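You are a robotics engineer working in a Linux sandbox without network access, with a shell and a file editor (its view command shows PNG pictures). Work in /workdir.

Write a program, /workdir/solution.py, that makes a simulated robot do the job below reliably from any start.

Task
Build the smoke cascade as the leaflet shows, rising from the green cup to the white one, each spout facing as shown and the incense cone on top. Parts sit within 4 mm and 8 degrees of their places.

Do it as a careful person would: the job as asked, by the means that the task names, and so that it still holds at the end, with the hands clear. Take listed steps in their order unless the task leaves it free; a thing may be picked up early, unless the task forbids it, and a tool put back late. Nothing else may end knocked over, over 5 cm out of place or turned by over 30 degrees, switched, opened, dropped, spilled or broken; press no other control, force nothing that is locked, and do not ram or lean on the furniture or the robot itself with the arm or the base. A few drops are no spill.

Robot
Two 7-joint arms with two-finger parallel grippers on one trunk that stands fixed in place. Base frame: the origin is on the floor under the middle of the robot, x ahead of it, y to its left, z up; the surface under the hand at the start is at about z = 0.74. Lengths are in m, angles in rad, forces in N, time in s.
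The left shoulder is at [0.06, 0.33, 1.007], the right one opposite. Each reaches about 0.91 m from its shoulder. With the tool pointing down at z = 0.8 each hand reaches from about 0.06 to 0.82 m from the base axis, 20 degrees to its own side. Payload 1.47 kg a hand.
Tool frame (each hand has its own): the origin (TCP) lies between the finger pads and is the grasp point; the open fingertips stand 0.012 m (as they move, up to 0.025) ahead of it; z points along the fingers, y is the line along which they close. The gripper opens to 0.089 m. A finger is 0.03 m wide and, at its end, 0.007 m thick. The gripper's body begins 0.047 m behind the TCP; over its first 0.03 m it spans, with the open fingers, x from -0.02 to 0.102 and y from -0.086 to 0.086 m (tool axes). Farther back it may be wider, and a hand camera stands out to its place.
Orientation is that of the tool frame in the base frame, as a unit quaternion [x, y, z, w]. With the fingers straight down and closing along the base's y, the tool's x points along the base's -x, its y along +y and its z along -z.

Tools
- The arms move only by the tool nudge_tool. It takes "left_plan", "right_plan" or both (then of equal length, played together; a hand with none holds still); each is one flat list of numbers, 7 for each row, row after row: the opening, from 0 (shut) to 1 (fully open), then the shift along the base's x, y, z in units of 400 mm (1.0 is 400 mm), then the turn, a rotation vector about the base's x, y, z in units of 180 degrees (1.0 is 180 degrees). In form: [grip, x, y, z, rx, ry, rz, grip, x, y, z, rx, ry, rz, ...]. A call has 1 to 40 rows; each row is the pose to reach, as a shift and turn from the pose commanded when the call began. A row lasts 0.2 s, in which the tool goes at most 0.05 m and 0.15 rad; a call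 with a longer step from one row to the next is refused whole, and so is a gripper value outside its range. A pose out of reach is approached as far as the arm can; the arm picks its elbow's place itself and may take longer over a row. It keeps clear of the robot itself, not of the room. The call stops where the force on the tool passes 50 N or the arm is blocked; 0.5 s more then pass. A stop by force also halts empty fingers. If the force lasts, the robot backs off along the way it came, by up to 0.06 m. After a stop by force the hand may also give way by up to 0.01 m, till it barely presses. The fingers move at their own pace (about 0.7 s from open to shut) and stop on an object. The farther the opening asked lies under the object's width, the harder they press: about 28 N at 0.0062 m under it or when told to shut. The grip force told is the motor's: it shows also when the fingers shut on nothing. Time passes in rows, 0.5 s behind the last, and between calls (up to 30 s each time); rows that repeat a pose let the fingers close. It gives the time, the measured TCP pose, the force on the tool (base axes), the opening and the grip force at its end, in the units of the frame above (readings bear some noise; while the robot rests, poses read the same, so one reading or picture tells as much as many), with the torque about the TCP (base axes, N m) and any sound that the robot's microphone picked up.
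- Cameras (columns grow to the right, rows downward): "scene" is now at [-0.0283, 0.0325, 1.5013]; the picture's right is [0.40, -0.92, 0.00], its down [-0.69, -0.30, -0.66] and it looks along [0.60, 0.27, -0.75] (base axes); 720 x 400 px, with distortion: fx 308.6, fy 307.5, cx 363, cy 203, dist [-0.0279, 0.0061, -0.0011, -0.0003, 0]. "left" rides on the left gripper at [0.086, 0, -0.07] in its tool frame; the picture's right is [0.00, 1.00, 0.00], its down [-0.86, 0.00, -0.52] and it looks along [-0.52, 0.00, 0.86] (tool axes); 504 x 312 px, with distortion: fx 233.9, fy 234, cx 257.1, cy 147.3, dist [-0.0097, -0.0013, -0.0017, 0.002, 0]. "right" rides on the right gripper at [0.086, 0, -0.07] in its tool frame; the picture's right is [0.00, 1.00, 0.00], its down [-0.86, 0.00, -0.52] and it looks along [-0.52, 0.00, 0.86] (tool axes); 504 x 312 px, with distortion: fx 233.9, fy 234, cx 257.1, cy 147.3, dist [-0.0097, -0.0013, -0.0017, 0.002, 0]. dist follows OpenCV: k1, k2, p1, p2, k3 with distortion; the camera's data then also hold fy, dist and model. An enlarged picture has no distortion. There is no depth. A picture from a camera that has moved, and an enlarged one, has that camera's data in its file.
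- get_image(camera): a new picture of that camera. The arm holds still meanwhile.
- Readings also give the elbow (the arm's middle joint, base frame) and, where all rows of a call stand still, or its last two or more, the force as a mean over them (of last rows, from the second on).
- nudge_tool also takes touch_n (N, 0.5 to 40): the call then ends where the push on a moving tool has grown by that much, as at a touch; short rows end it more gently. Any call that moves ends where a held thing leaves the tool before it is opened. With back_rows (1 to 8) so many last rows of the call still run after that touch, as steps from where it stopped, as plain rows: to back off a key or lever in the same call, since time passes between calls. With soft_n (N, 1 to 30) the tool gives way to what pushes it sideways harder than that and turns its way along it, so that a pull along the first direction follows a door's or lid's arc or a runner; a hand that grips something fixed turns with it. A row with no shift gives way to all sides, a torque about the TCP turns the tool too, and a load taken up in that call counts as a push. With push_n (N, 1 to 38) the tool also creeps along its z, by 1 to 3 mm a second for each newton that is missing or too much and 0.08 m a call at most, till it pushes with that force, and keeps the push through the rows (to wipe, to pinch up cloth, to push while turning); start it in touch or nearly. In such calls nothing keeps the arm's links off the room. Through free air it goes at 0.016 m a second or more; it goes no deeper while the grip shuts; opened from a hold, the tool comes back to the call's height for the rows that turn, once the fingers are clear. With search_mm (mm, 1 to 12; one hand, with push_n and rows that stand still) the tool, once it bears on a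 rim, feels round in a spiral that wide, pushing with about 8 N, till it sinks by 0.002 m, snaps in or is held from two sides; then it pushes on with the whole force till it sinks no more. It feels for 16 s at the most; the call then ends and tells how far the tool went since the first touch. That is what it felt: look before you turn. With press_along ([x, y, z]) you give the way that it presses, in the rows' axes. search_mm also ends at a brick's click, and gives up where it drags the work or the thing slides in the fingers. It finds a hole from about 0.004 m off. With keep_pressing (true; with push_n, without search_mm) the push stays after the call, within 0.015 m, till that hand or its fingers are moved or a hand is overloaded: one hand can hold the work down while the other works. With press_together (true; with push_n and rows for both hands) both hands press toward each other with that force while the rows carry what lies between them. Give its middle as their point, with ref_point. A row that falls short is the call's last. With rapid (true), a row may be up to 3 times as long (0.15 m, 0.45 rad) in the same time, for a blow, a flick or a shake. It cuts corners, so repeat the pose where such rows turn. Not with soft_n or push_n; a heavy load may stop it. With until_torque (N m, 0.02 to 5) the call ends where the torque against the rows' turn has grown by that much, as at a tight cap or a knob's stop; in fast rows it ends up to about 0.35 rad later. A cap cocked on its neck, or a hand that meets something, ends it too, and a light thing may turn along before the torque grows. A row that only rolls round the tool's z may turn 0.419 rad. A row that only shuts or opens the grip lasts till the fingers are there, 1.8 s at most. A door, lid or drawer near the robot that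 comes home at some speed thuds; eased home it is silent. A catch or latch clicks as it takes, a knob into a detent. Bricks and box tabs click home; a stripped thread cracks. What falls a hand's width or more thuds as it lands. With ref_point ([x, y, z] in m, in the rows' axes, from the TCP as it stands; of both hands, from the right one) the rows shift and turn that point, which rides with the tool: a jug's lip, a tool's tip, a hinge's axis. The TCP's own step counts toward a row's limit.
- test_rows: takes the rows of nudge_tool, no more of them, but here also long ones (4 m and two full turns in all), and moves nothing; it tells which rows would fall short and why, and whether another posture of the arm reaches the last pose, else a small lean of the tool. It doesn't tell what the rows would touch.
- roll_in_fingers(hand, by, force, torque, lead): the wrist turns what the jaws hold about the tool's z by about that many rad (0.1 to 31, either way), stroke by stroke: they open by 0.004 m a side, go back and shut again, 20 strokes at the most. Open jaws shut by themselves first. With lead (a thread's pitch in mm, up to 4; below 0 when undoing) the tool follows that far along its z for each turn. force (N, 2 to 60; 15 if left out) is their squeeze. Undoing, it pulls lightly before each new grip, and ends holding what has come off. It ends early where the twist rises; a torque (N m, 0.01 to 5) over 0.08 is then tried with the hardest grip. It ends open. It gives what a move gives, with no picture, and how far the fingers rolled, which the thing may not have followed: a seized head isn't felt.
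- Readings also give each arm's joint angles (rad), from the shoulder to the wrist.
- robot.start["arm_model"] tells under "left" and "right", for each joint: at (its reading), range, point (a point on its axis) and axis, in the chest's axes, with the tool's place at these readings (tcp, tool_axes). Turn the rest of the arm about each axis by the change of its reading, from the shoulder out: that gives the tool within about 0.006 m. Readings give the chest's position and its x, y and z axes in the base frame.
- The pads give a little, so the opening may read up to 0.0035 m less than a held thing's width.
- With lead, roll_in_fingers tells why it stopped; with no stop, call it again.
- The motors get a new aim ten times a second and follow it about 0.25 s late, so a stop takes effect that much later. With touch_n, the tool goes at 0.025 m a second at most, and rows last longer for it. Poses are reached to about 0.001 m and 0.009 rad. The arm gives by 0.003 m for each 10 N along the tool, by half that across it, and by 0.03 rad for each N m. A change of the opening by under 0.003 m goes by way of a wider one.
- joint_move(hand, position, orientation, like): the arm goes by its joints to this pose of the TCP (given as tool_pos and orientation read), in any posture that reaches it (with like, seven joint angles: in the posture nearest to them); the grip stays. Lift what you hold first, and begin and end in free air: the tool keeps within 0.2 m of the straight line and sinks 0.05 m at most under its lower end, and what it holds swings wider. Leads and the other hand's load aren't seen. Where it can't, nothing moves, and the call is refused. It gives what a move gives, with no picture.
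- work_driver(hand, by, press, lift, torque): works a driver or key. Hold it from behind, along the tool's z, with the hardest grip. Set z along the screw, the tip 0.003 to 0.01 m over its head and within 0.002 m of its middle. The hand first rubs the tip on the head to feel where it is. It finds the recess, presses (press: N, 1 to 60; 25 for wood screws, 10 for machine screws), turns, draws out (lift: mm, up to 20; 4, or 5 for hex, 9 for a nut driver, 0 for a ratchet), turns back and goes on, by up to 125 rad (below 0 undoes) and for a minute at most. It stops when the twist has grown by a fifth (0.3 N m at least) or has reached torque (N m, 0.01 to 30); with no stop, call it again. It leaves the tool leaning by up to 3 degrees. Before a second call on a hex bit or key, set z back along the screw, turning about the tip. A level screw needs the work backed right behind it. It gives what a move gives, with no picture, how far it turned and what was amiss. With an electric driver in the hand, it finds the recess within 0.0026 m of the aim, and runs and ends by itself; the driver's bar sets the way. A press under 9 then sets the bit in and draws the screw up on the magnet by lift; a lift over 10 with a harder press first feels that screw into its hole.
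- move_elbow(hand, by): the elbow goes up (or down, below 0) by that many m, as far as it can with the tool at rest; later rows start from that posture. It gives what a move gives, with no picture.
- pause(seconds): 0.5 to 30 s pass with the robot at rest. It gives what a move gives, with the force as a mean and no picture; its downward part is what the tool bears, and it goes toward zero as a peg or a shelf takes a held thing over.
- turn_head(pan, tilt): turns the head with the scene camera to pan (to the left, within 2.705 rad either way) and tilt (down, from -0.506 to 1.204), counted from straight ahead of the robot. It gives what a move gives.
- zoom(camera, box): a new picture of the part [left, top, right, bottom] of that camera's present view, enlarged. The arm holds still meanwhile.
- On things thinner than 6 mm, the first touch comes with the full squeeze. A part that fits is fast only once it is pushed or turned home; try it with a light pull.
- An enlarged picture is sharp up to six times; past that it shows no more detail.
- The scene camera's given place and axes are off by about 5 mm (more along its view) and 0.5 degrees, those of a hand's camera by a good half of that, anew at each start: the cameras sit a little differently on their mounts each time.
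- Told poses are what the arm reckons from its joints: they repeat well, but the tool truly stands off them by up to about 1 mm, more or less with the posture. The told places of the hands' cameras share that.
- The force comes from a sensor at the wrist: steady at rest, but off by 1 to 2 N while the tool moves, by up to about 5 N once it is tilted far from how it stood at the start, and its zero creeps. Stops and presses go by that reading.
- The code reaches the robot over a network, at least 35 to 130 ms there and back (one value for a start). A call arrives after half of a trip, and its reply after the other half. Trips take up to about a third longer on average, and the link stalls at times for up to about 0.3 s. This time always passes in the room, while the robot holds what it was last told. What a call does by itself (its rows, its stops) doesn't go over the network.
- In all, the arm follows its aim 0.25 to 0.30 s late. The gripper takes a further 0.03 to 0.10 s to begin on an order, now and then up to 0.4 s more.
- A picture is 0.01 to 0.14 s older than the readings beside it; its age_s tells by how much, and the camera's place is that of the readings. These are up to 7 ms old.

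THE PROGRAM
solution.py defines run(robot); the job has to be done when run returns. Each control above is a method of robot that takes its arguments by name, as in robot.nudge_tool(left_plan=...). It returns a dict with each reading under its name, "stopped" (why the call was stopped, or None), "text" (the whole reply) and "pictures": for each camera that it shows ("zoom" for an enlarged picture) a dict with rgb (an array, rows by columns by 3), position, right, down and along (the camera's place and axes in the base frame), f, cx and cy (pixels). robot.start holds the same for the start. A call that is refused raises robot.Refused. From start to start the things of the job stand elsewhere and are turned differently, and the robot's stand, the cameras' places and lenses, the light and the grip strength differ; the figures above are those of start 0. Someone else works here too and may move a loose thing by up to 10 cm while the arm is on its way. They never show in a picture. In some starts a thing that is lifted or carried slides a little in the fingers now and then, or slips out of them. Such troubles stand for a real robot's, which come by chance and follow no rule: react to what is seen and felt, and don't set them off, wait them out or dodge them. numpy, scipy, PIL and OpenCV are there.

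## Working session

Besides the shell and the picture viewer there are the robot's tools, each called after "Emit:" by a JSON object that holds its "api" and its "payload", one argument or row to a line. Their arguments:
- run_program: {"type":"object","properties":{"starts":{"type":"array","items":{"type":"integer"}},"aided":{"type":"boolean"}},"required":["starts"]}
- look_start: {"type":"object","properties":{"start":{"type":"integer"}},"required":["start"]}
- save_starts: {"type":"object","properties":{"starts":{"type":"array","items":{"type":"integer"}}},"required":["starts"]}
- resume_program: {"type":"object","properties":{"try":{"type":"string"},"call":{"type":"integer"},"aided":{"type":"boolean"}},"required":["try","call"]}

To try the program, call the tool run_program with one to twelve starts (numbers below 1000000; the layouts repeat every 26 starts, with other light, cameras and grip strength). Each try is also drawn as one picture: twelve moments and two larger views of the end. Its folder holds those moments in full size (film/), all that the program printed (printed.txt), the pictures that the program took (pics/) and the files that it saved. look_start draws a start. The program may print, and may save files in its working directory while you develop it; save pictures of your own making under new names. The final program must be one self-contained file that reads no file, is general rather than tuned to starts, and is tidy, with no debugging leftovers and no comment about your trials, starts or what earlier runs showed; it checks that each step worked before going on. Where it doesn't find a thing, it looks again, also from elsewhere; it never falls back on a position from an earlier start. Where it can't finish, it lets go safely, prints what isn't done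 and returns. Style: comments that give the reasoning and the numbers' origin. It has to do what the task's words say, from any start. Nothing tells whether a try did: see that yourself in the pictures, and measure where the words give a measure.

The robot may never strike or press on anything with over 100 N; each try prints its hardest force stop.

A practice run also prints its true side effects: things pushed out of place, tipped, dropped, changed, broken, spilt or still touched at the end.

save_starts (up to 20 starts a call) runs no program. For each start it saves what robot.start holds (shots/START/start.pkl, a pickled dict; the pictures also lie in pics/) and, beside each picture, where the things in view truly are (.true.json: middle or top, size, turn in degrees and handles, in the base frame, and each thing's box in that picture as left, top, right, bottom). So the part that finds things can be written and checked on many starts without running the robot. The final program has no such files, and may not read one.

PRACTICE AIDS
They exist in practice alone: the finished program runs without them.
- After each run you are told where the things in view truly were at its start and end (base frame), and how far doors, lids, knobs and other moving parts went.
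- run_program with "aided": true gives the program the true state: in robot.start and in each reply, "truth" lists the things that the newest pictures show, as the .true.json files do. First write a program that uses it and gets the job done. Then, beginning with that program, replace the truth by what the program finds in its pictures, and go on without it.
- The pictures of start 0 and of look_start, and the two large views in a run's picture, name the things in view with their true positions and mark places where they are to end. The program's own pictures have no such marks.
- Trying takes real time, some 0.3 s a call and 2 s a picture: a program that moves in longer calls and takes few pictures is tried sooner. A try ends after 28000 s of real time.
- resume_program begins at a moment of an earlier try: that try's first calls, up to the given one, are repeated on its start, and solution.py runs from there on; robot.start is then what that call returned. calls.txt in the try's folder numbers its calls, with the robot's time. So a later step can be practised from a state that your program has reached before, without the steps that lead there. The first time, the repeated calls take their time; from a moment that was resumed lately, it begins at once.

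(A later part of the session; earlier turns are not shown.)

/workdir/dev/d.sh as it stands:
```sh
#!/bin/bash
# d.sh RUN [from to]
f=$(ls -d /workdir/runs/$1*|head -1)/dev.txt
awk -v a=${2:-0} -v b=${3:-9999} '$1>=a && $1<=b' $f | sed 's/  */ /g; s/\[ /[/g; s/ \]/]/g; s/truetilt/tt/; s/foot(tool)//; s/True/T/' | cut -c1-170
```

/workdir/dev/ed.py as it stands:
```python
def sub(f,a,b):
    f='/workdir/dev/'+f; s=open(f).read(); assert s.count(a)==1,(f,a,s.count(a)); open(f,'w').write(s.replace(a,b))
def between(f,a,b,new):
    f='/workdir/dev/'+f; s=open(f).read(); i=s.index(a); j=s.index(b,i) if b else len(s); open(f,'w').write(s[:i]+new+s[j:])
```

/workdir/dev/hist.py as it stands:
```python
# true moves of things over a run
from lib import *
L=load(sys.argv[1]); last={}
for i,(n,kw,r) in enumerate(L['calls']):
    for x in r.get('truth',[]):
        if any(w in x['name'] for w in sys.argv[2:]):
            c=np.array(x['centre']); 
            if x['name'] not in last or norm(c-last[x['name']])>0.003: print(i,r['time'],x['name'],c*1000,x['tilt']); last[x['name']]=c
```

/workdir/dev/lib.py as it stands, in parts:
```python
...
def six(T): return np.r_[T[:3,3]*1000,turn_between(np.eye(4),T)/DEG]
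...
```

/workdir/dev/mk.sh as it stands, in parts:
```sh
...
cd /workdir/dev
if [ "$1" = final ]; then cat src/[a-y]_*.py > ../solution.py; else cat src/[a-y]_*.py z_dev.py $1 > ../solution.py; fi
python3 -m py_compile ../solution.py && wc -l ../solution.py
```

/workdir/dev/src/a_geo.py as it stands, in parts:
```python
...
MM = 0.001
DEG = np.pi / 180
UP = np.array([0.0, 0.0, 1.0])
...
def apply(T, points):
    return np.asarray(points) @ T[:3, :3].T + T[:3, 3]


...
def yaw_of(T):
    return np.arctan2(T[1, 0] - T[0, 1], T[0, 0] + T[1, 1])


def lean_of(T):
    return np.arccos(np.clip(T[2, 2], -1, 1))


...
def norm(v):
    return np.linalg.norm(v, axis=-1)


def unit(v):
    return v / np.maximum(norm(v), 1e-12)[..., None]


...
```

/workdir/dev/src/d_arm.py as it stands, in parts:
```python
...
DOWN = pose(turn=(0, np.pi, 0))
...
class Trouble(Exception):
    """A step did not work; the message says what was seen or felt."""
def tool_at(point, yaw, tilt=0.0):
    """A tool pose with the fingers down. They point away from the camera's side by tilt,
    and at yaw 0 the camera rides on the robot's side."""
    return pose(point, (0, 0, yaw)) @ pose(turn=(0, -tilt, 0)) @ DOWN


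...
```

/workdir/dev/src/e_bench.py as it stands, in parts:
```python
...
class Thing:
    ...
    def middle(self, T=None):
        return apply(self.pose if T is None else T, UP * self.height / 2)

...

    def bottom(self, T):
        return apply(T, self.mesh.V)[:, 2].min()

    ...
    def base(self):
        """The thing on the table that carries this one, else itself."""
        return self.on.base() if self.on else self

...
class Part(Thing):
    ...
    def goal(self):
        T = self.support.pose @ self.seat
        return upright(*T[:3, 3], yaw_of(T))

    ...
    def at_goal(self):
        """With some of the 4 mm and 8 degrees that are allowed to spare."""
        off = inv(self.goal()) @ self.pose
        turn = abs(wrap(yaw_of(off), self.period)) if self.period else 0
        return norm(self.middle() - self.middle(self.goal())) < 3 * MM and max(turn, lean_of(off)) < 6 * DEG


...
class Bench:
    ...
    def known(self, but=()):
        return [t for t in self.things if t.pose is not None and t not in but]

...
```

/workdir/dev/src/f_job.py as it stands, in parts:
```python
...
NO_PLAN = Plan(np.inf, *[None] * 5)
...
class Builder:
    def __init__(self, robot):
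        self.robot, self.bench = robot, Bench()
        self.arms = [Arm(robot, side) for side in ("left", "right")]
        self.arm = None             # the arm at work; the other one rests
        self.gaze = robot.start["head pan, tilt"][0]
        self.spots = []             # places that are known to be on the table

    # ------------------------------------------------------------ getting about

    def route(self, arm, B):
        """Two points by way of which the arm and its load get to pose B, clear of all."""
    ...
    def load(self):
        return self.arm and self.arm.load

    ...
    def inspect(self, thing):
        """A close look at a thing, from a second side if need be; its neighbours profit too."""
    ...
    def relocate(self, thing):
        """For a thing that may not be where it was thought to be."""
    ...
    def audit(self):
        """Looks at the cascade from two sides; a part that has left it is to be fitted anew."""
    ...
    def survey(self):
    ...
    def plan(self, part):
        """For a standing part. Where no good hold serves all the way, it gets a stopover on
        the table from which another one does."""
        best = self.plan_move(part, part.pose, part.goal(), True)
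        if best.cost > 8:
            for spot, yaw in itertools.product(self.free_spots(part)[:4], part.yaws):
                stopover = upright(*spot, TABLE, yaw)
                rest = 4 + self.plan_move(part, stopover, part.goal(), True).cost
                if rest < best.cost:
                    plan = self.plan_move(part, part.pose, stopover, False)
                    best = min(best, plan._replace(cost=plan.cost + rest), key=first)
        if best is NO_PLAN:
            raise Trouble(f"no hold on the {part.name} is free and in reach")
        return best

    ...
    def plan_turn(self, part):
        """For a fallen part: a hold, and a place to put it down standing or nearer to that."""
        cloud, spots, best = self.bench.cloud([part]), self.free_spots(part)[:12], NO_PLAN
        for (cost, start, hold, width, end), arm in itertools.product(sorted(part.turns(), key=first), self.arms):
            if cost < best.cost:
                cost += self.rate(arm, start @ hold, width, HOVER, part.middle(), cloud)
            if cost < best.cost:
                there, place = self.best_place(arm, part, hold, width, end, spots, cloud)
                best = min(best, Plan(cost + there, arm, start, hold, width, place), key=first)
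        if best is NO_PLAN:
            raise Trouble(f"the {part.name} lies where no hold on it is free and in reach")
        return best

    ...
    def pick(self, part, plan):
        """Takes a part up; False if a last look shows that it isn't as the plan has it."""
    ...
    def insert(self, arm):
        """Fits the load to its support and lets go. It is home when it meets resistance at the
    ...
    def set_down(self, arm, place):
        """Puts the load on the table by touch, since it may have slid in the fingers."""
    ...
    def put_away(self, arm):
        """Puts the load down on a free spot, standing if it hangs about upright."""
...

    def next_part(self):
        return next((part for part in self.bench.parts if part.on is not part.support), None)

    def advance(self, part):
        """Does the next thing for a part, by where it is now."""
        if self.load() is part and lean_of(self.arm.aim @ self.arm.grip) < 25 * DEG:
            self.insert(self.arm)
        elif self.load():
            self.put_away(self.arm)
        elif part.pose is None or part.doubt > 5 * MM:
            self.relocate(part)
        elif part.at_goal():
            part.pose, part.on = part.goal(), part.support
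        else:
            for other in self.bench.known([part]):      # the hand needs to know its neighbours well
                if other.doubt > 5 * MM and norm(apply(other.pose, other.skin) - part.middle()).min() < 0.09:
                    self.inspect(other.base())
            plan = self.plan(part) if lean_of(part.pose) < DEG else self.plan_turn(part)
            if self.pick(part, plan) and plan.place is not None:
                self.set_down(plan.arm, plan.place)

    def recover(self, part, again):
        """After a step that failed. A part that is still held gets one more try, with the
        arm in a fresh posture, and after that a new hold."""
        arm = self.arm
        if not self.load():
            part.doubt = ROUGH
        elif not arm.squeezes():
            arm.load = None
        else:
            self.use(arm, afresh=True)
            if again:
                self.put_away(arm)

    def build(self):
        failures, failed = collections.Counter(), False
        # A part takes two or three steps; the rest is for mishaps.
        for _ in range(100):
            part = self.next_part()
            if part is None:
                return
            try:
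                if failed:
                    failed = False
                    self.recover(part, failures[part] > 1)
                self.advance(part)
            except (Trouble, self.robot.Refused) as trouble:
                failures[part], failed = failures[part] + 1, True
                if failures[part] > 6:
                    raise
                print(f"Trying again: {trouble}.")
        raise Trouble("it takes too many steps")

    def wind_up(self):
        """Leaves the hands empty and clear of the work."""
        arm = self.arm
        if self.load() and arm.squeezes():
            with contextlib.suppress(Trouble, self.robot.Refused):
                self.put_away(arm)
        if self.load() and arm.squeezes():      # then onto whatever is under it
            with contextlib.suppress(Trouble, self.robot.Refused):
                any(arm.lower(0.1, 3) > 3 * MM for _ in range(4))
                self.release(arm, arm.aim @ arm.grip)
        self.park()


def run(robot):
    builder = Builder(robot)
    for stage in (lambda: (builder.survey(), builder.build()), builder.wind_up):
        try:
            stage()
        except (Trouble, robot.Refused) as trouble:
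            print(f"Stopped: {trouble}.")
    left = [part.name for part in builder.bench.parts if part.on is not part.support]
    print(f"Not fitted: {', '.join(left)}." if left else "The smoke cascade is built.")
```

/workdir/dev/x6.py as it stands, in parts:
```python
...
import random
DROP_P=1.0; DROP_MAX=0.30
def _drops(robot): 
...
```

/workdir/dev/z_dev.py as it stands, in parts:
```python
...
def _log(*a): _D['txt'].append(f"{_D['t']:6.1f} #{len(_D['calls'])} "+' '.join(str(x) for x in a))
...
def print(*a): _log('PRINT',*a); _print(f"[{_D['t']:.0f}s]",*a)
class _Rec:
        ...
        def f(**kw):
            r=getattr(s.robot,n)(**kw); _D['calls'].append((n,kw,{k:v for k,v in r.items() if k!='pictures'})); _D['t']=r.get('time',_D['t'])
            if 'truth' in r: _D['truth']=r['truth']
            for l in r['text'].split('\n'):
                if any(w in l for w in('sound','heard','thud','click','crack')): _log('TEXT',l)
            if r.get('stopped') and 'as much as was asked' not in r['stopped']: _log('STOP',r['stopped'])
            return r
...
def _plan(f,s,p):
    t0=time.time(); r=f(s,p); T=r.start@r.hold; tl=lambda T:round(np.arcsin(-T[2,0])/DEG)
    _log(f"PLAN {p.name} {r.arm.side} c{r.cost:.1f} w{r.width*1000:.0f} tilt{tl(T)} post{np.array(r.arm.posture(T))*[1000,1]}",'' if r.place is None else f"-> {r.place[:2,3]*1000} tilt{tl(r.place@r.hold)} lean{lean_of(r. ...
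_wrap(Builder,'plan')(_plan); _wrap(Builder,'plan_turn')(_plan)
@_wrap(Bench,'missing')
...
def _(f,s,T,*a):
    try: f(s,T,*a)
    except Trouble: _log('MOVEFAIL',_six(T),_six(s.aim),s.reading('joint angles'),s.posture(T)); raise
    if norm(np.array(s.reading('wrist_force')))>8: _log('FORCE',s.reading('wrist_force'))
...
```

```bash
cd /workdir/dev; python3 - <<'E'
from ed import *
sub('src/e_bench.py',"""    def bottom(self, T):""","""    def distance(self, point):
        return norm(apply(self.pose, self.skin) - point).min()

    def bottom(self, T):""")
sub('src/f_job.py',"""        if best is NO_PLAN:
            raise Trouble(f"no hold on the {part.name} is free and in reach")
""","")
sub('src/f_job.py',"""        if best is NO_PLAN:
            raise Trouble(f"the {part.name} lies where no hold on it is free and in reach")
""","")
sub('src/f_job.py','''"""For a fallen part: a hold, and a place to put it down standing or nearer to that."""''','''"""For a part that has fallen or is in the way: a hold, and a free place to put it down
        standing, or nearer to that."""''')
sub('src/f_job.py',"""        self.spots = []             # places that are known to be on the table
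""","""        self.spots = []             # places that are known to be on the table
        self.hemmed_in = None       # a part that has to be got out before the building goes on
        self.shaken = False         # whether a mishap may have upset the cascade
""")
between('src/f_job.py',"    def next_part(self","    def recover(",'''    def next_part(self):
        return self.hemmed_in or next((p for p in self.bench.parts if p.on is not p.support), None)

    def carry_out(self, part, plan):
        if plan is NO_PLAN:
            raise Trouble(f"no hold on the {part.name} is free and in reach")
        if self.pick(part, plan):
            if part is self.hemmed_in:
                self.hemmed_in = None
            if plan.place is not None:
                self.set_down(plan.arm, plan.place)

    def fetch(self, part):
        """Takes a part up for fitting, or else stands it up, or else makes room round it."""
        bench, fitted = self.bench, self.bench.fitted()
        neighbours = sorted(bench.known([part]), key=lambda other: other.distance(part.middle()))
        neighbours = [other for other in neighbours if other.distance(part.middle()) < 0.09]
        for other in neighbours:
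            if other.doubt > 5 * MM:
                self.inspect(other.base())
        plan = self.plan(part) if lean_of(part.pose) < DEG and not self.hemmed_in else NO_PLAN
        if plan is NO_PLAN:
            plan = self.plan_turn(part)
        movable = [other for other in neighbours if other in bench.parts]
        if plan is NO_PLAN and movable:     # the cascade comes apart from the top only
            self.hemmed_in, part = part, fitted[-1] if movable[0] in fitted else movable[0]
            plan = self.plan_turn(part)
        self.carry_out(part, plan)

    def advance(self, part):
        """Does the next thing for a part, by where it is now."""
        parts, fitted = self.bench.parts, self.bench.fitted()
        if self.load() is part and lean_of(self.arm.aim @ self.arm.grip) < 25 * DEG:
            self.insert(self.arm)
        elif self.load():
            self.put_away(self.arm)
        elif part.pose is None or part.doubt > 5 * MM:
            self.relocate(part)
        elif part.at_goal():
            part.pose, part.on = part.goal(), part.support
        elif self.shaken and fitted and lean_of(part.pose) < DEG:
            self.audit()
        elif fitted and parts.index(fitted[-1]) > parts.index(part):    # keep the leaflet's order
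            self.carry_out(fitted[-1], self.plan_turn(fitted[-1]))
        else:
            self.fetch(part)

''')
between('src/f_job.py',"    def build(self","    def wind_up",'''    def build(self):
        failures, failed = collections.Counter(), False
        # A part takes two or three steps; the rest is for mishaps.
        for _ in range(150):
            part = self.next_part()
            try:
                if failed:
                    failed = False
                    self.recover(part, failures[part] > 1)
                self.advance(part)
            except (Trouble, self.robot.Refused) as trouble:
                failures[part] += 1
                failed = self.shaken = True
                if failures[part] > 7:
                    raise
                print(f"Trying again: {trouble}.")
            if self.next_part() is None:
                self.audit()
            if self.next_part() is None:
                return
        raise Trouble("it takes too many steps")

''')
between('src/f_job.py',"def run(robot)",None,'''def run(robot):
    builder = Builder(robot)
    try:
        builder.survey()
        builder.build()
    except (Trouble, robot.Refused) as trouble:
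        print(f"Stopped: {trouble}.")
    try:
        builder.wind_up()
    except (Trouble, robot.Refused) as trouble:
        print(f"The arm is not parked: {trouble}.")
    left = [part.name for part in builder.bench.parts if part.on is not part.support]
    print(f"Not fitted: {', '.join(left)}." if left else "The smoke cascade is built.")
''')
sub('z_dev.py',"""    t0=time.time(); r=f(s,p); T=r.start@r.hold;""","""    t0=time.time(); r=f(s,p)
    if r is NO_PLAN: _log('PLAN',p.name,'NONE',f"{time.time()-t0:.1f}s"); return r
    T=r.start@r.hold;""")
sub('t3.py',"except Trouble:","except (Trouble,AttributeError):")
sub('x6.py',"DROP_P=1.0; DROP_MAX=0.30","DROP_P=1.0; DROP_MAX=0.22")
E
./mk.sh x6.py; export OMP_NUM_THREADS=1; time python3 t3.py '(2,9,11,13,15,17,23,19,6,24)'; python3 - <<'E'
from lib import *
b,N=builder('026_start62',258); p=N['yellow cup']; p.doubt=0.001
t0=time.time(); r=b.plan_turn(p); print(r.cost,time.time()-t0); print(b.plan_turn(N['long stem']).cost)
b,N=builder('026_start56',259); a=b.arm; out=(a.aim[:3,3]-a.shoulder)*[1,1,0]
print([six(T) for T in b.route(a,tool_at(a.shoulder+unit(out)*min(norm(out),0.5)+UP*0.06,yaw_of(a.aim@DOWN)))])
E
```

```text
1923 ../solution.py
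2 - l1t0      r1t0      l2t8      l1t8      l2t16     r2t8      l4t24     r2t16     r4t16     r5t16     14
9 - l1t0      r1t0      l1t0      l0t0      l1t8      l1t8      l0t0      l1t0      l2t8      r7t24     5
11 - l3t8      r3t0      l2t8      l1t8      l2t16     r3t16     l4t33     l2t16     r6t24     l4t8      16
13 - l1t0      r1t0      l1t0      r1t0      l2t8      r1t8      l1t0      l0t0      l0t0      l9t16     5
15 - l1t0      r2t8      l1t0      l0t0      l2t8      l2t24     l3t8      l2t16     l2t8      r10t16S   17
17 - l1t0      r3t0      l1t0      l0t0      l1t0      r3t16     l1t0      l0t0      l5t24     r8t24     8
23 - l2t8      r2t16     l1t0      l0t0      l2t16     rinft0S   l3t8      l2t8      l4t16     l2t8      14
19 L l1t0      l0t0      l2t0      l1t8      l1t0      l1t8      l1t0      l2t16     l0t0      l3t8      2
6 L l1t0      l0t0      l1t0      l0t0      l1t0      l0t0      l0t0      l0t0      r5t24     l1t0      2
24 L l2t0      r2t0      l1t0      r1t0      l3t8      l0t0      l1t0      l0t0      r4t16     r0t0      2
-2.993299218177864 3.781801700592041
-9.527415716675714
[array([636.34, -15.49, 856.33, 124.4 , 129.58,  -1.39]), array([ 488.85,   72.92, 1067.  ,  124.65,  129.85,   -0.  ])]
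real	1m27.821s
user	1m27.614s
sys	0m0.131s
```

Emit:
{"api": "run_program", "payload": {
  "starts": [53,56,62,68],
  "aided": true
}}

```text
start 53: the program ran to its end; ended at 2501 s after 1183 calls; force stops 0; side effects: none; picture: runs/027_start53/film.png
truly, at the start (base frame, m): black basin middle [0.533, 0.076, 0.753], turned 177.0 degrees; shortest stem middle [0.689, 0.221, 0.773], turned -84.0 degrees; green spouted cup middle [0.474, -0.322, 0.756], turned -121.0 degrees; short stem middle [0.68, 0.312, 0.785], turned -84.0 degrees; yellow spouted cup middle [0.691, 0.082, 0.756], turned -146.0 degrees; long stem middle [0.693, 0.175, 0.797], turned -84.0 degrees; blue spouted cup middle [0.478, -0.15, 0.756], turned -138.0 degrees; longest stem middle [0.684, 0.267, 0.809], turned -84.0 degrees; white spouted cup middle [0.77, 0.301, 0.756], turned -88.0 degrees; brass cone collar middle [0.589, -0.097, 0.753], turned 38.0 degrees; incense cone middle [0.704, -0.149, 0.758], turned -106.0 degrees; raw paste bar middle [0.452, 0.845, 0.746], turned -90.0 degrees; raw paste bar middle [0.405, 0.845, 0.746], turned -90.0 degrees; raw paste bar middle [0.499, 0.845, 0.746], turned -90.0 degrees; raw paste bar middle [0.546, 0.845, 0.746], turned -90.0 degrees; wooden punch middle [0.595, 0.845, 0.756], turned -90.0 degrees
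truly, at the end (base frame, m): black basin middle [0.533, 0.076, 0.753], turned 177.0 degrees; shortest stem middle [0.49, 0.097, 0.773], turned 87.0 degrees; green spouted cup middle [0.491, 0.103, 0.803], turned 86.0 degrees; short stem middle [0.534, 0.094, 0.785], turned 177.0 degrees; yellow spouted cup middle [0.528, 0.094, 0.827], turned 176.0 degrees; long stem middle [0.532, 0.05, 0.797], turned -3.0 degrees; blue spouted cup middle [0.567, -0.076, 0.756], turned -4.0 degrees; longest stem middle [0.576, 0.047, 0.809], turned 87.0 degrees; white spouted cup middle [0.57, 0.047, 0.875], turned 177.0 degrees; brass cone collar middle [0.577, 0.047, 0.89], turned 15.0 degrees; incense cone middle [0.482, -0.121, 0.758], turned -163.0 degrees
[1146s] The longest stem is no longer seen in its place.
[1146s] The white cup is no longer seen in its place.
[1146s] The collar is no longer seen in its place.
[1207s] Trying again: no hold on the long stem is free and in reach.
[1489s] Trying again: the longest stem is not to be seen.
[1680s] Trying again: the longest stem is not to be seen.
[1863s] Trying again: the longest stem is not to be seen.
[2086s] Trying again: the longest stem is not to be seen.
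[2294s] Trying again: the longest stem is not to be seen.
[2494s] Stopped: the longest stem is not to be seen.
[2501s] Not fitted: blue cup, longest stem, white cup, collar, incense cone.

start 56: the program ran to its end; ended at 165 s after 93 calls; force stops 0; side effects: none; picture: runs/027_start56/film.png
truly, at the start (base frame, m): black basin middle [0.654, 0.03, 0.753], turned -89.0 degrees; shortest stem middle [0.677, 0.256, 0.773], turned -103.0 degrees; green spouted cup middle [0.601, -0.247, 0.756], turned -119.0 degrees; short stem middle [0.698, 0.345, 0.785], turned -103.0 degrees; yellow spouted cup middle [0.468, 0.01, 0.756], turned -93.0 degrees; long stem middle [0.667, 0.211, 0.797], turned -103.0 degrees; blue spouted cup middle [0.57, -0.141, 0.756], turned 161.0 degrees; longest stem middle [0.688, 0.301, 0.809], turned -103.0 degrees; white spouted cup middle [0.581, 0.291, 0.756], turned -24.0 degrees; brass cone collar middle [0.642, -0.364, 0.753], turned -153.0 degrees; incense cone middle [0.713, -0.121, 0.758], turned -159.0 degrees; raw paste bar middle [0.452, 0.845, 0.746], turned -90.0 degrees; raw paste bar middle [0.405, 0.845, 0.746], turned -90.0 degrees; raw paste bar middle [0.499, 0.845, 0.746], turned -90.0 degrees; raw paste bar middle [0.546, 0.845, 0.746], turned -90.0 degrees; wooden punch middle [0.595, 0.845, 0.756], turned -90.0 degrees
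truly, at the end (base frame, m): black basin middle [0.654, 0.03, 0.753], turned -89.0 degrees; shortest stem middle [0.782, 0.252, 0.746], turned 79.0 degrees; green spouted cup middle [0.601, -0.247, 0.756], turned -119.0 degrees; short stem middle [0.698, 0.345, 0.785], turned -103.0 degrees; yellow spouted cup middle [0.468, 0.01, 0.756], turned -93.0 degrees; long stem middle [0.667, 0.211, 0.797], turned -103.0 degrees; blue spouted cup middle [0.57, -0.141, 0.756], turned 161.0 degrees; longest stem middle [0.688, 0.301, 0.809], turned -103.0 degrees; white spouted cup middle [0.581, 0.291, 0.756], turned -24.0 degrees; brass cone collar middle [0.642, -0.364, 0.753], turned -153.0 degrees; incense cone middle [0.713, -0.121, 0.758], turned -159.0 degrees
[87s] Trying again: no hold on the shortest stem is free and in reach.
[99s] Trying again: no hold on the shortest stem is free and in reach.
[110s] Trying again: no hold on the shortest stem is free and in reach.
[121s] Trying again: no hold on the shortest stem is free and in reach.
[133s] Trying again: no hold on the shortest stem is free and in reach.
[145s] Trying again: no hold on the shortest stem is free and in reach.
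[156s] Stopped: no hold on the shortest stem is free and in reach.
[164s] Not fitted: shortest stem, green cup, short stem, yellow cup, long stem, blue cup, longest stem, white cup, co

start 62: the program ran to its end; ended at 1660 s after 997 calls; force stops 0; side effects: none; picture: runs/027_start62/film.png
truly, at the start (base frame, m): black basin middle [0.497, -0.009, 0.753], turned -179.0 degrees; shortest stem middle [0.471, 0.181, 0.773], turned -79.0 degrees; green spouted cup middle [0.343, -0.058, 0.756], turned 72.0 degrees; short stem middle [0.453, 0.271, 0.785], turned -79.0 degrees; yellow spouted cup middle [0.369, 0.219, 0.756], turned 109.0 degrees; long stem middle [0.48, 0.136, 0.797], turned -79.0 degrees; blue spouted cup middle [0.435, -0.27, 0.756], turned -36.0 degrees; longest stem middle [0.462, 0.226, 0.809], turned -79.0 degrees; white spouted cup middle [0.693, 0.349, 0.756], turned 98.0 degrees; brass cone collar middle [0.296, -0.298, 0.753], turned -179.0 degrees; incense cone middle [0.328, -0.178, 0.758], turned 10.0 degrees; stem holder middle [0.467, 0.204, 0.752], turned -79.0 degrees; leaflet middle [0.708, -0.002, 0.873], turned -92.0 degrees
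truly, at the end (base frame, m): black basin middle [0.497, -0.009, 0.753], turned -179.0 degrees; shortest stem middle [0.453, 0.008, 0.773], turned -88.0 degrees; green spouted cup middle [0.453, 0.014, 0.803], turned 92.0 degrees; short stem middle [0.497, 0.009, 0.785], turned 91.0 degrees; yellow spouted cup middle [0.491, 0.009, 0.827], turned -179.0 degrees; long stem middle [0.498, -0.035, 0.797], turned 1.0 degrees; blue spouted cup middle [0.498, -0.029, 0.851], turned 91.0 degrees; longest stem middle [0.542, -0.034, 0.809], turned 1.0 degrees; white spouted cup middle [0.536, -0.035, 0.875], turned -179.0 degrees; brass cone collar middle [0.542, -0.035, 0.89], turned 134.0 degrees; incense cone middle [0.542, -0.036, 0.916], turned -32.0 degrees
[278s] Trying again: the right arm: it fell short.
[434s] Trying again: the short stem does not go home.
[690s] Trying again: the left arm: stopped in row 3 (left hand): the held thing left the tool; the commanded pose is 
[1190s] Trying again: the longest stem does not go home.
[1660s] The smoke cascade is built.

start 68: the program ran to its end; ended at 2290 s after 1653 calls; force stops 0; side effects: none; picture: runs/027_start68/film.png
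truly, at the start (base frame, m): black basin middle [0.503, 0.447, 0.753], turned -34.0 degrees; shortest stem middle [0.378, 0.658, 0.773], turned -47.0 degrees; green spouted cup middle [0.658, 0.102, 0.756], turned -71.0 degrees; short stem middle [0.315, 0.726, 0.785], turned -47.0 degrees; yellow spouted cup middle [0.364, 0.352, 0.756], turned 57.0 degrees; long stem middle [0.409, 0.625, 0.797], turned -47.0 degrees; blue spouted cup middle [0.657, 0.341, 0.756], turned -63.0 degrees; longest stem middle [0.347, 0.692, 0.809], turned -47.0 degrees; white spouted cup middle [0.246, 0.659, 0.756], turned 97.0 degrees; brass cone collar middle [0.704, 0.176, 0.753], turned 45.0 degrees; incense cone middle [0.543, 0.234, 0.758], turned 168.0 degrees; stem holder middle [0.362, 0.675, 0.752], turned -47.0 degrees
truly, at the end (base frame, m): black basin middle [0.502, 0.447, 0.753], turned -35.0 degrees; shortest stem middle [0.528, 0.407, 0.773], turned 145.0 degrees; green spouted cup middle [0.525, 0.401, 0.803], turned -125.0 degrees; short stem middle [0.492, 0.432, 0.785], turned -35.0 degrees; yellow spouted cup middle [0.497, 0.428, 0.827], turned -35.0 degrees; long stem middle [0.517, 0.468, 0.797], turned 56.0 degrees; blue spouted cup middle [0.514, 0.463, 0.851], turned -124.0 degrees; longest stem middle [0.44, 0.28, 0.801], turned 24.0 degrees; white spouted cup middle [0.246, 0.659, 0.756], turned 97.0 degrees; brass cone collar middle [0.704, 0.176, 0.753], turned 45.0 degrees; incense cone middle [0.543, 0.234, 0.758], turned 168.0 degrees; stem holder middle [0.362, 0.675, 0.752], turned -47.0 degrees
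[575s] The short stem is no longer seen in its place.
[877s] Trying again: the long stem does not go home.
[951s] Trying again: the left arm: it fell short.
[955s] Trying again: the left arm: it fell short.
[1357s] Trying again: the longest stem does not go home.
[1518s] Trying again: the longest stem does not go home.
[1657s] Trying again: the longest stem does not go home.
[1825s] Trying again: the longest stem does not go home.
[2002s] Trying again: the longest stem does not go home.
[2136s] Trying again: the longest stem does not go home.
[2277s] Stopped: the longest stem does not go home.
[2290s] Not fitted: longest stem, white cup, collar, incense cone.
```

```bash
cd /workdir/dev; cat > e.sh <<'E'
#!/bin/bash
./d.sh $1 $2 $3 | grep -E 'DROP|PLAN|pin|find|PRINT|MOVEFAIL|STOP|FORCE|False|TEXT|AUDIT' | grep -v 'again: dropped' | sed -E 's/ [0-9]+:0\.[0-9]+//g' | cut -c1-170
E
chmod +x e.sh; grep -h AUDIT ../runs/027*/dev.txt | cut -c1-220; ./e.sh 027_start53 1000 1300; python3 hist.py 027_start53 blue | tail -8; echo; ./d.sh 027_start68 1215 1400 | grep -v "STATE" | cut -c1-150
```

```text
 239.9 #141 AUDIT 2 [] shortest:0.68/1.4
 285.3 #162 AUDIT 2 [] shortest:0.74/1.3
 398.5 #224 AUDIT 2 [] shortest:0.00/0.0 green:0.68/2.0
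 488.8 #279 AUDIT 2 [] shortest:0.00/0.0 green:0.73/2.0 short:0.82/1.4
 699.0 #395 AUDIT 2 [] shortest:0.00/0.0 green:0.67/1.4 short:0.15/0.1 yellow:0.79/2.0 long:0.65/1.3
 810.3 #459 AUDIT 2 [] shortest:0.00/0.0 green:0.66/1.5 short:-0.56/0.0 yellow:0.66/1.6 long:0.35/0.2 blue:0.71/2.0
 956.5 #528 AUDIT 2 [] shortest:0.00/0.0 green:0.69/1.3 short:0.00/0.0 yellow:0.76/1.7 long:0.63/0.2 blue:0.73/2.0 longest:0.75/1.6
1034.3 #579 AUDIT 2 [] shortest:0.00/0.0 green:0.64/1.4 short:0.00/0.0 yellow:0.74/1.6 long:0.65/0.2 blue:0.73/1.7 longest:0.55/0.4 white:0.75/2.0
1145.8 #650 AUDIT 2 ['longest stem', 'white cup', 'collar'] shortest:0.00/0.0 green:0.71/1.4 short:0.00/0.0 yellow:0.72/1.7 long:0.00/0.0 blue:0.70/1.7 longest:0.30/0.4 white:0.75/1.9 collar:0.72/1.7
 140.0 #89 AUDIT 2 [] shortest:0.60/1.3
 181.7 #110 AUDIT 2 [] shortest:0.69/1.3
 348.9 #202 AUDIT 2 [] shortest:0.00/0.0 green:0.69/1.7
 466.1 #301 AUDIT 2 [] shortest:0.00/0.0 green:0.66/1.6
 551.2 #353 AUDIT 2 [] shortest:0.00/0.0 green:0.64/2.0 short:0.55/1.5
 586.1 #368 AUDIT 2 [] shortest:0.00/0.0 green:0.69/1.9 short:0.70/1.4
 710.8 #419 AUDIT 2 [] shortest:0.00/0.0 green:0.63/2.0 short:0.57/1.5
 948.7 #561 AUDIT 2 [] shortest:0.00/0.0 green:0.66/1.6 short:-0.20/0.1 yellow:0.65/2.0 long:0.46/1.5
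1086.1 #640 AUDIT 2 [] shortest:0.00/0.0 green:0.64/1.3 short:0.00/0.0 yellow:0.64/1.7 long:0.70/0.2 blue:0.66/2.0
1223.3 #753 AUDIT 2 [] shortest:0.00/0.0 green:0.67/1.3 short:0.00/0.0 yellow:0.66/1.7 long:0.66/0.1 blue:0.66/2.0
1429.0 #853 AUDIT 2 [] shortest:0.00/0.0 green:0.69/1.5 short:0.00/0.0 yellow:0.62/1.6 long:0.47/0.2 blue:0.65/2.0 longest:0.54/1.2
1539.7 #921 AUDIT 2 [] shortest:0.00/0.0 green:0.69/1.3 short:0.00/0.0 yellow:0.67/1.6 long:0.26/0.1 blue:0.66/1.7 longest:0.52/0.4 white:0.72/2.0
1614.5 #968 AUDIT 2 [] shortest:0.00/0.0 green:0.71/1.5 short:0.00/0.0 yellow:0.68/1.5 long:0.66/0.1 blue:0.69/1.7 longest:0.11/0.1 white:0.70/1.9 collar:0.75/1.8
1654.2 #996 AUDIT 2 [] shortest:0.00/0.0 green:0.74/1.5 short:0.00/0.0 yellow:0.67/1.5 long:0.74/0.1 blue:0.67/1.7 longest:-0.35/0.0 white:0.65/1.9 collar:0.64/1.3 incense:0.58/1.3
 230.2 #142 AUDIT 2 [] shortest:0.51/1.4
 328.8 #192 AUDIT 2 [] shortest:0.48/1.3
 396.6 #238 AUDIT 2 [] shortest:0.00/0.0 green:0.65/1.7
 574.6 #332 AUDIT 2 ['short stem'] shortest:0.00/0.0 green:0.50/2.0 short:0.38/1.4
 748.2 #422 AUDIT 2 [] shortest:0.00/0.0 green:0.57/1.4 short:-0.00/0.1 yellow:0.63/2.0
 905.4 #559 AUDIT 2 [] shortest:0.00/0.0 green:0.65/1.8 short:0.12/0.1 yellow:0.64/2.0
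 981.7 #618 AUDIT 2 [] shortest:0.00/0.0 green:0.65/1.8 short:0.14/0.1 yellow:0.65/2.0
1054.5 #666 AUDIT 2 [] shortest:-0.06/0.0 green:0.60/1.9 short:0.82/0.1 yellow:0.62/2.0 long:0.51/1.4
1214.6 #752 AUDIT 2 [] shortest:0.00/0.0 green:0.56/1.4 short:-0.06/0.0 yellow:0.62/1.6 long:0.51/0.3 blue:0.65/2.0
1390.8 #901 AUDIT 2 [] shortest:0.00/0.0 green:0.65/1.8 short:0.00/0.0 yellow:0.60/1.7 long:0.52/0.2 blue:0.63/2.0
1549.7 #1031 AUDIT 2 [] shortest:0.00/0.0 green:0.64/1.4 short:0.00/0.0 yellow:0.58/1.6 long:0.30/0.3 blue:0.64/2.0
1689.1 #1145 AUDIT 2 [] shortest:0.00/0.0 green:0.66/1.8 short:0.00/0.0 yellow:0.62/1.7 long:0.54/0.2 blue:0.66/2.0
1855.8 #1286 AUDIT 2 [] shortest:0.00/0.0 green:0.67/1.8 short:0.00/0.0 yellow:0.58/1.7 long:0.50/0.2 blue:0.65/2.0
2033.4 #1438 AUDIT 2 [] shortest:0.00/0.0 green:0.65/1.4 short:0.00/0.0 yellow:0.60/1.6 long:0.38/0.3 blue:0.66/2.0
2167.0 #1547 AUDIT 2 [] shortest:0.00/0.0 green:0.65/1.8 short:0.00/0.0 yellow:0.61/1.7 long:0.57/0.2 blue:0.65/2.0
1006.8 #564 TEXT heard: thud
1009.7 #566 DROP collar at [573.6 -12.5 912.8] basin 97.84957241786901
1011.3 #568 v148 find collar False 1.2s 
1016.8 #570 v149 find collar T 1.0s lean160 err [0.2 3.1 4.1] -0.0 tt 0
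1023.9 #574 v152 pin collar T 1.8s lean0 up0.0 err [0.1 0.4 0.7] -0.0 tt 0
1034.3 #579 AUDIT 2 [] shortest:0.00/0.0 green:0.64/1.4 short:0.00/0.0 yellow:0.74/1.6 long:0.65/0.2 blue:0.73/1.7 longest:0.55/0.4 white:0.75/2.0
1034.3 #579 PLAN collar left c1.0 w24 tilt0 post[88.8 0.9] 0.3s
1077.0 #609 PLAN incense cone right c0.0 w15 tilt0 post[55.9 -0.1] 0.0s
1092.8 #620 DROP incense cone at [687.6 -124.6 830.1] basin 254.12542139026934
1098.9 #624 v164 pin incense cone False 1.5s lean96 up22.8 err [13.7 2.2 22.2] -0.0 tt 90
1102.2 #626 v166 find incense cone T 1.3s lean56 err [1. -4. 7.5] -0.0 tt 90
1109.3 #630 v167 pin incense cone T 1.3s lean89 up0.0 err [0.7 -0.5 -0.1] 0.0 tt 90
1109.3 #630 PLAN incense cone right c10.1 w15 tilt-36 post[196.3 0.9] -> [483.3 -121.9] tilt41 lean12 0.3s
1145.8 #650 AUDIT 2 ['longest stem', 'white cup', 'collar'] shortest:0.00/0.0 green:0.71/1.4 short:0.00/0.0 yellow:0.72/1.7 long:0.00/0.0 blue:0.70/1.7 longest:0.30/0.4 w
1145.8 #650 PRINT The longest stem is no longer seen in its place.
1145.8 #650 PRINT The white cup is no longer seen in its place.
1145.8 #650 PRINT The collar is no longer seen in its place.
1153.4 #654 v174 pin longest stem False 6.3s lean86 up-0.6 err [-24.6 29.4 -57.8] -40.5 tt 0
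1161.6 #656 v176 track longest stem False m0.49 sh0.57 d[11.8 -1.3] 1.7 err [12.2 -1.3 0.] 0.7 tt 0
1166.2 #658 PLAN longest stem NONE 9.8s
1166.2 #658 PLAN longest stem NONE 0.9s
1166.2 #658 PLAN blue cup right c-12.0 w60 tilt0 post[102.8 -2.] -> [560. -80.] tilt0 lean0 3.8s
1206.6 #672 PLAN longest stem NONE 1.1s
1206.6 #672 PLAN long stem NONE 1.3s
1206.6 #672 PRINT Trying again: no hold on the long stem is free and in reach.
1218.7 #678 v183 pin longest stem False 8.4s lean90 up39.4 err [-22. 20.9 -23.1] 22.9 tt 0
1228.7 #680 v185 track longest stem False m0.29 sh0.59 d[11.8 3.3] -23.1 err [11.1 -5. 0.] -22.4 tt 0
1232.2 #682 v186 track longest stem False m0.08 sh0.96 d[-19.3 -42.5] 6.5 err [-20. -50.7 0.] 7.1 tt 0
1234.5 #684 v187 find longest stem False 3.9s 
1245.2 #686 v188 find longest stem False 4.9s 
1253.4 #688 v189 find longest stem T 6.1s lean89 err [86. -35.3 -59.6] 26.1 tt 0
1268.0 #693 v190 pin longest stem False 6.1s lean85 up3.6 err [105.1 -1.3 -54.5] -8.9 tt 0
1282.8 #700 v195 find longest stem T 18.8s lean90 
410 722.6 blue spouted cup [532.  56. 855.] 1
412 724.7 blue spouted cup [532.  56. 851.] 1
665 1194.5 blue spouted cup [531.  57. 878.] 11
666 1196.5 blue spouted cup [484.  19. 903.] 12
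667 1200.0 blue spouted cup [567. -79. 855.] 12
668 1201.2 blue spouted cup [567. -79. 775.] 12
669 1203.6 blue spouted cup [566. -79. 758.] 6
670 1204.9 blue spouted cup [567. -76. 756.] 0

1218.2 #754 v176 track longest stem T m0.82 sh0.85 d[-1.2 2.7] 0.1 err [-1. 2.2 6.] -0.1 tt 0
1221.8 #756 lower 25.0 left 0.2 F[0.1, 0.2, 0.4] side[0.8 -0.1]
1229.6 #762 v177 grip longest stem w12.0 m0.76 [-1.9 0.5 1.7] [-0.1 -0.9 0.] err [-1. 0.7 4.7] 0.4 tt 0
1229.6 #762 v178 track basin T m0.68 sh0.49 d[-0.1 0.1] -0.2 err [1.2 -1.7 1.] -0.8 tt 0
1249.2 #780 ease left 4.4 side[0.4 -0.8] 22/3 21/3 20/3 18 15 13 11 9 7 6/2 4/3 4/4 4/4 4/4 4/3 4/3
1255.4 #786 ease left -0.1 side[0.4 0.1] -15 -12 -9 -6 -3 0
1256.5 #788 v179 grip longest stem w12.0 m0.73 [1.9 0.6 -0.1] [-0.2 0.9 -0.] err [-1.2 0.3 4.4] -0.1 tt 2
1256.5 #788 v180 track basin T m0.67 sh0.49 d[0.3 -0.2] -0.0 err [1.5 -1.9 1.] 0.1 tt 0
1272.0 #802 ease left 4.7 side[0.2 -0.2] 20/3 17 14 11 9 7 5/2 5/4 5/4 5/5 5/4 5/4
1281.3 #811 ease left -1.4 side[0.2 0.1] -16 -13 -12 -10 -8 -6 -3 -1 1
1282.4 #813 v181 grip longest stem w12.0 m0.73 [2.7 0.2 -0.1] [-0.1 1.3 -0.3] err [-1. 1. 4.4] 0.7 tt 3
1282.4 #813 v182 track basin T m0.66 sh0.48 d[0.1 0.1] -0.1 err [1.6 -1.8 1.] 0.0 tt 0
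1300.0 #829 ease left 4.2 side[1.8 -0.7] 20/3 20/5 20/4 20/5 17 13 11 8 5 4/5 4/5 4/5 4/5 4/4
1310.3 #839 ease left -1.6 side[-0.4 -0.1] -16 -14 -12 -10 -8 -6 -4 -2 -0 2
1311.4 #841 v183 grip longest stem w12.0 m0.78 [-0.7 -0.3 -0.1] [0.1 -0.3 -0.4] err [-1.4 1. 4.] 0.3 tt 1
1311.4 #841 v184 track basin T m0.70 sh0.50 d[-0. 0.1] 0.0 err [1.5 -1.6 1.] 0.1 tt 0
1319.7 #848 ease left 22.3 side[-0.6 -0.5] 22/4 22/4 22/4 22/4 22/4
1320.7 #849 ease left -1.3 side[0. 0.1] 1/2
1321.8 #851 v185 grip longest stem w12.0 m0.77 [0.6 -0.6 0.1] [0.3 0.3 -0.6] err [-1.2 1.3 4.6] 0.8 tt 2
1321.8 #851 v186 track basin T m0.67 sh0.49 d[0.1 -0.3] -0.1 err [1.6 -1.9 1.] -0.1 tt 0
1338.3 #866 ease left 4.3 side[0.2 -0.9] 20 17 15 13 11 9 6 4/2 4/5 4/5 4/4 4/4 4/6
1346.6 #874 ease left -0.2 side[-0.2 0.1] -17 -15 -13 -11 -8 -5 -2 0
1347.7 #876 v187 grip longest stem w12.0 m0.76 [0. 0.7 -0.2] [-0.2 0. 0.2] err [-1.2 1.1 4.4] 0.6 tt 2
1347.7 #876 v188 track basin T m0.70 sh0.50 d[-0.2 0.1] 0.1 err [1.4 -1.8 1.] 0.0 tt 0
1356.0 #883 ease left 22.4 side[-0.4 -0.7] 22/3 22/3 22/3 22/3 22/3
1357.1 #884 ease left -1.2 side[-0. 0.1] 1/3
1357.1 #884 PRINT Trying again: the longest stem does not go home.
1369.5 #890 lower 30.0 left 14.5 F[-0.2, 0.4, 0.7] touch side[-0.5 0.]
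1379.0 #897 v189 pin longest stem T 4.1s lean0 up6.0 err [0.7 0.3 6.] -1.4 tt 0 0:0.79 0:0.79 0:0.79 0:0.79 0:0.79 71:0.19 74:0.19 105:0.20 79:0.28
1385.5 #899 v191 track basin T m0.80 sh0.68 d[-1.3 2.7] 0.2 err [0.2 0.9 1.] 0.2 tt 0
1390.8 #901 v192 track basin T m0.80 sh0.65 d[-1.5 -2.] 0.0 err [-1.4 -1.2 1.] 0.3 tt 0
1390.8 #901 AUDIT 2 [] shortest:0.00/0.0 green:0.65/1.8 short:0.00/0.0 yellow:0.60/1.7 long:0.52/0.2 blue:0.63/2.0
1390.8 #901 PLAN longest stem left c0.8 w12 tilt0 post[134.1 -0.1] 0.1s
1395.3 #903 v193 track longest stem T m0.74 sh1.00 d[2.6 -0.5] 0.9 err [3.3 -0.3 6.] -0.5 tt 0
1399.0 #905 lower 25.0 left -0.3 F[0.2, 0.2, 0.2] side[-0.6 0.1]
```

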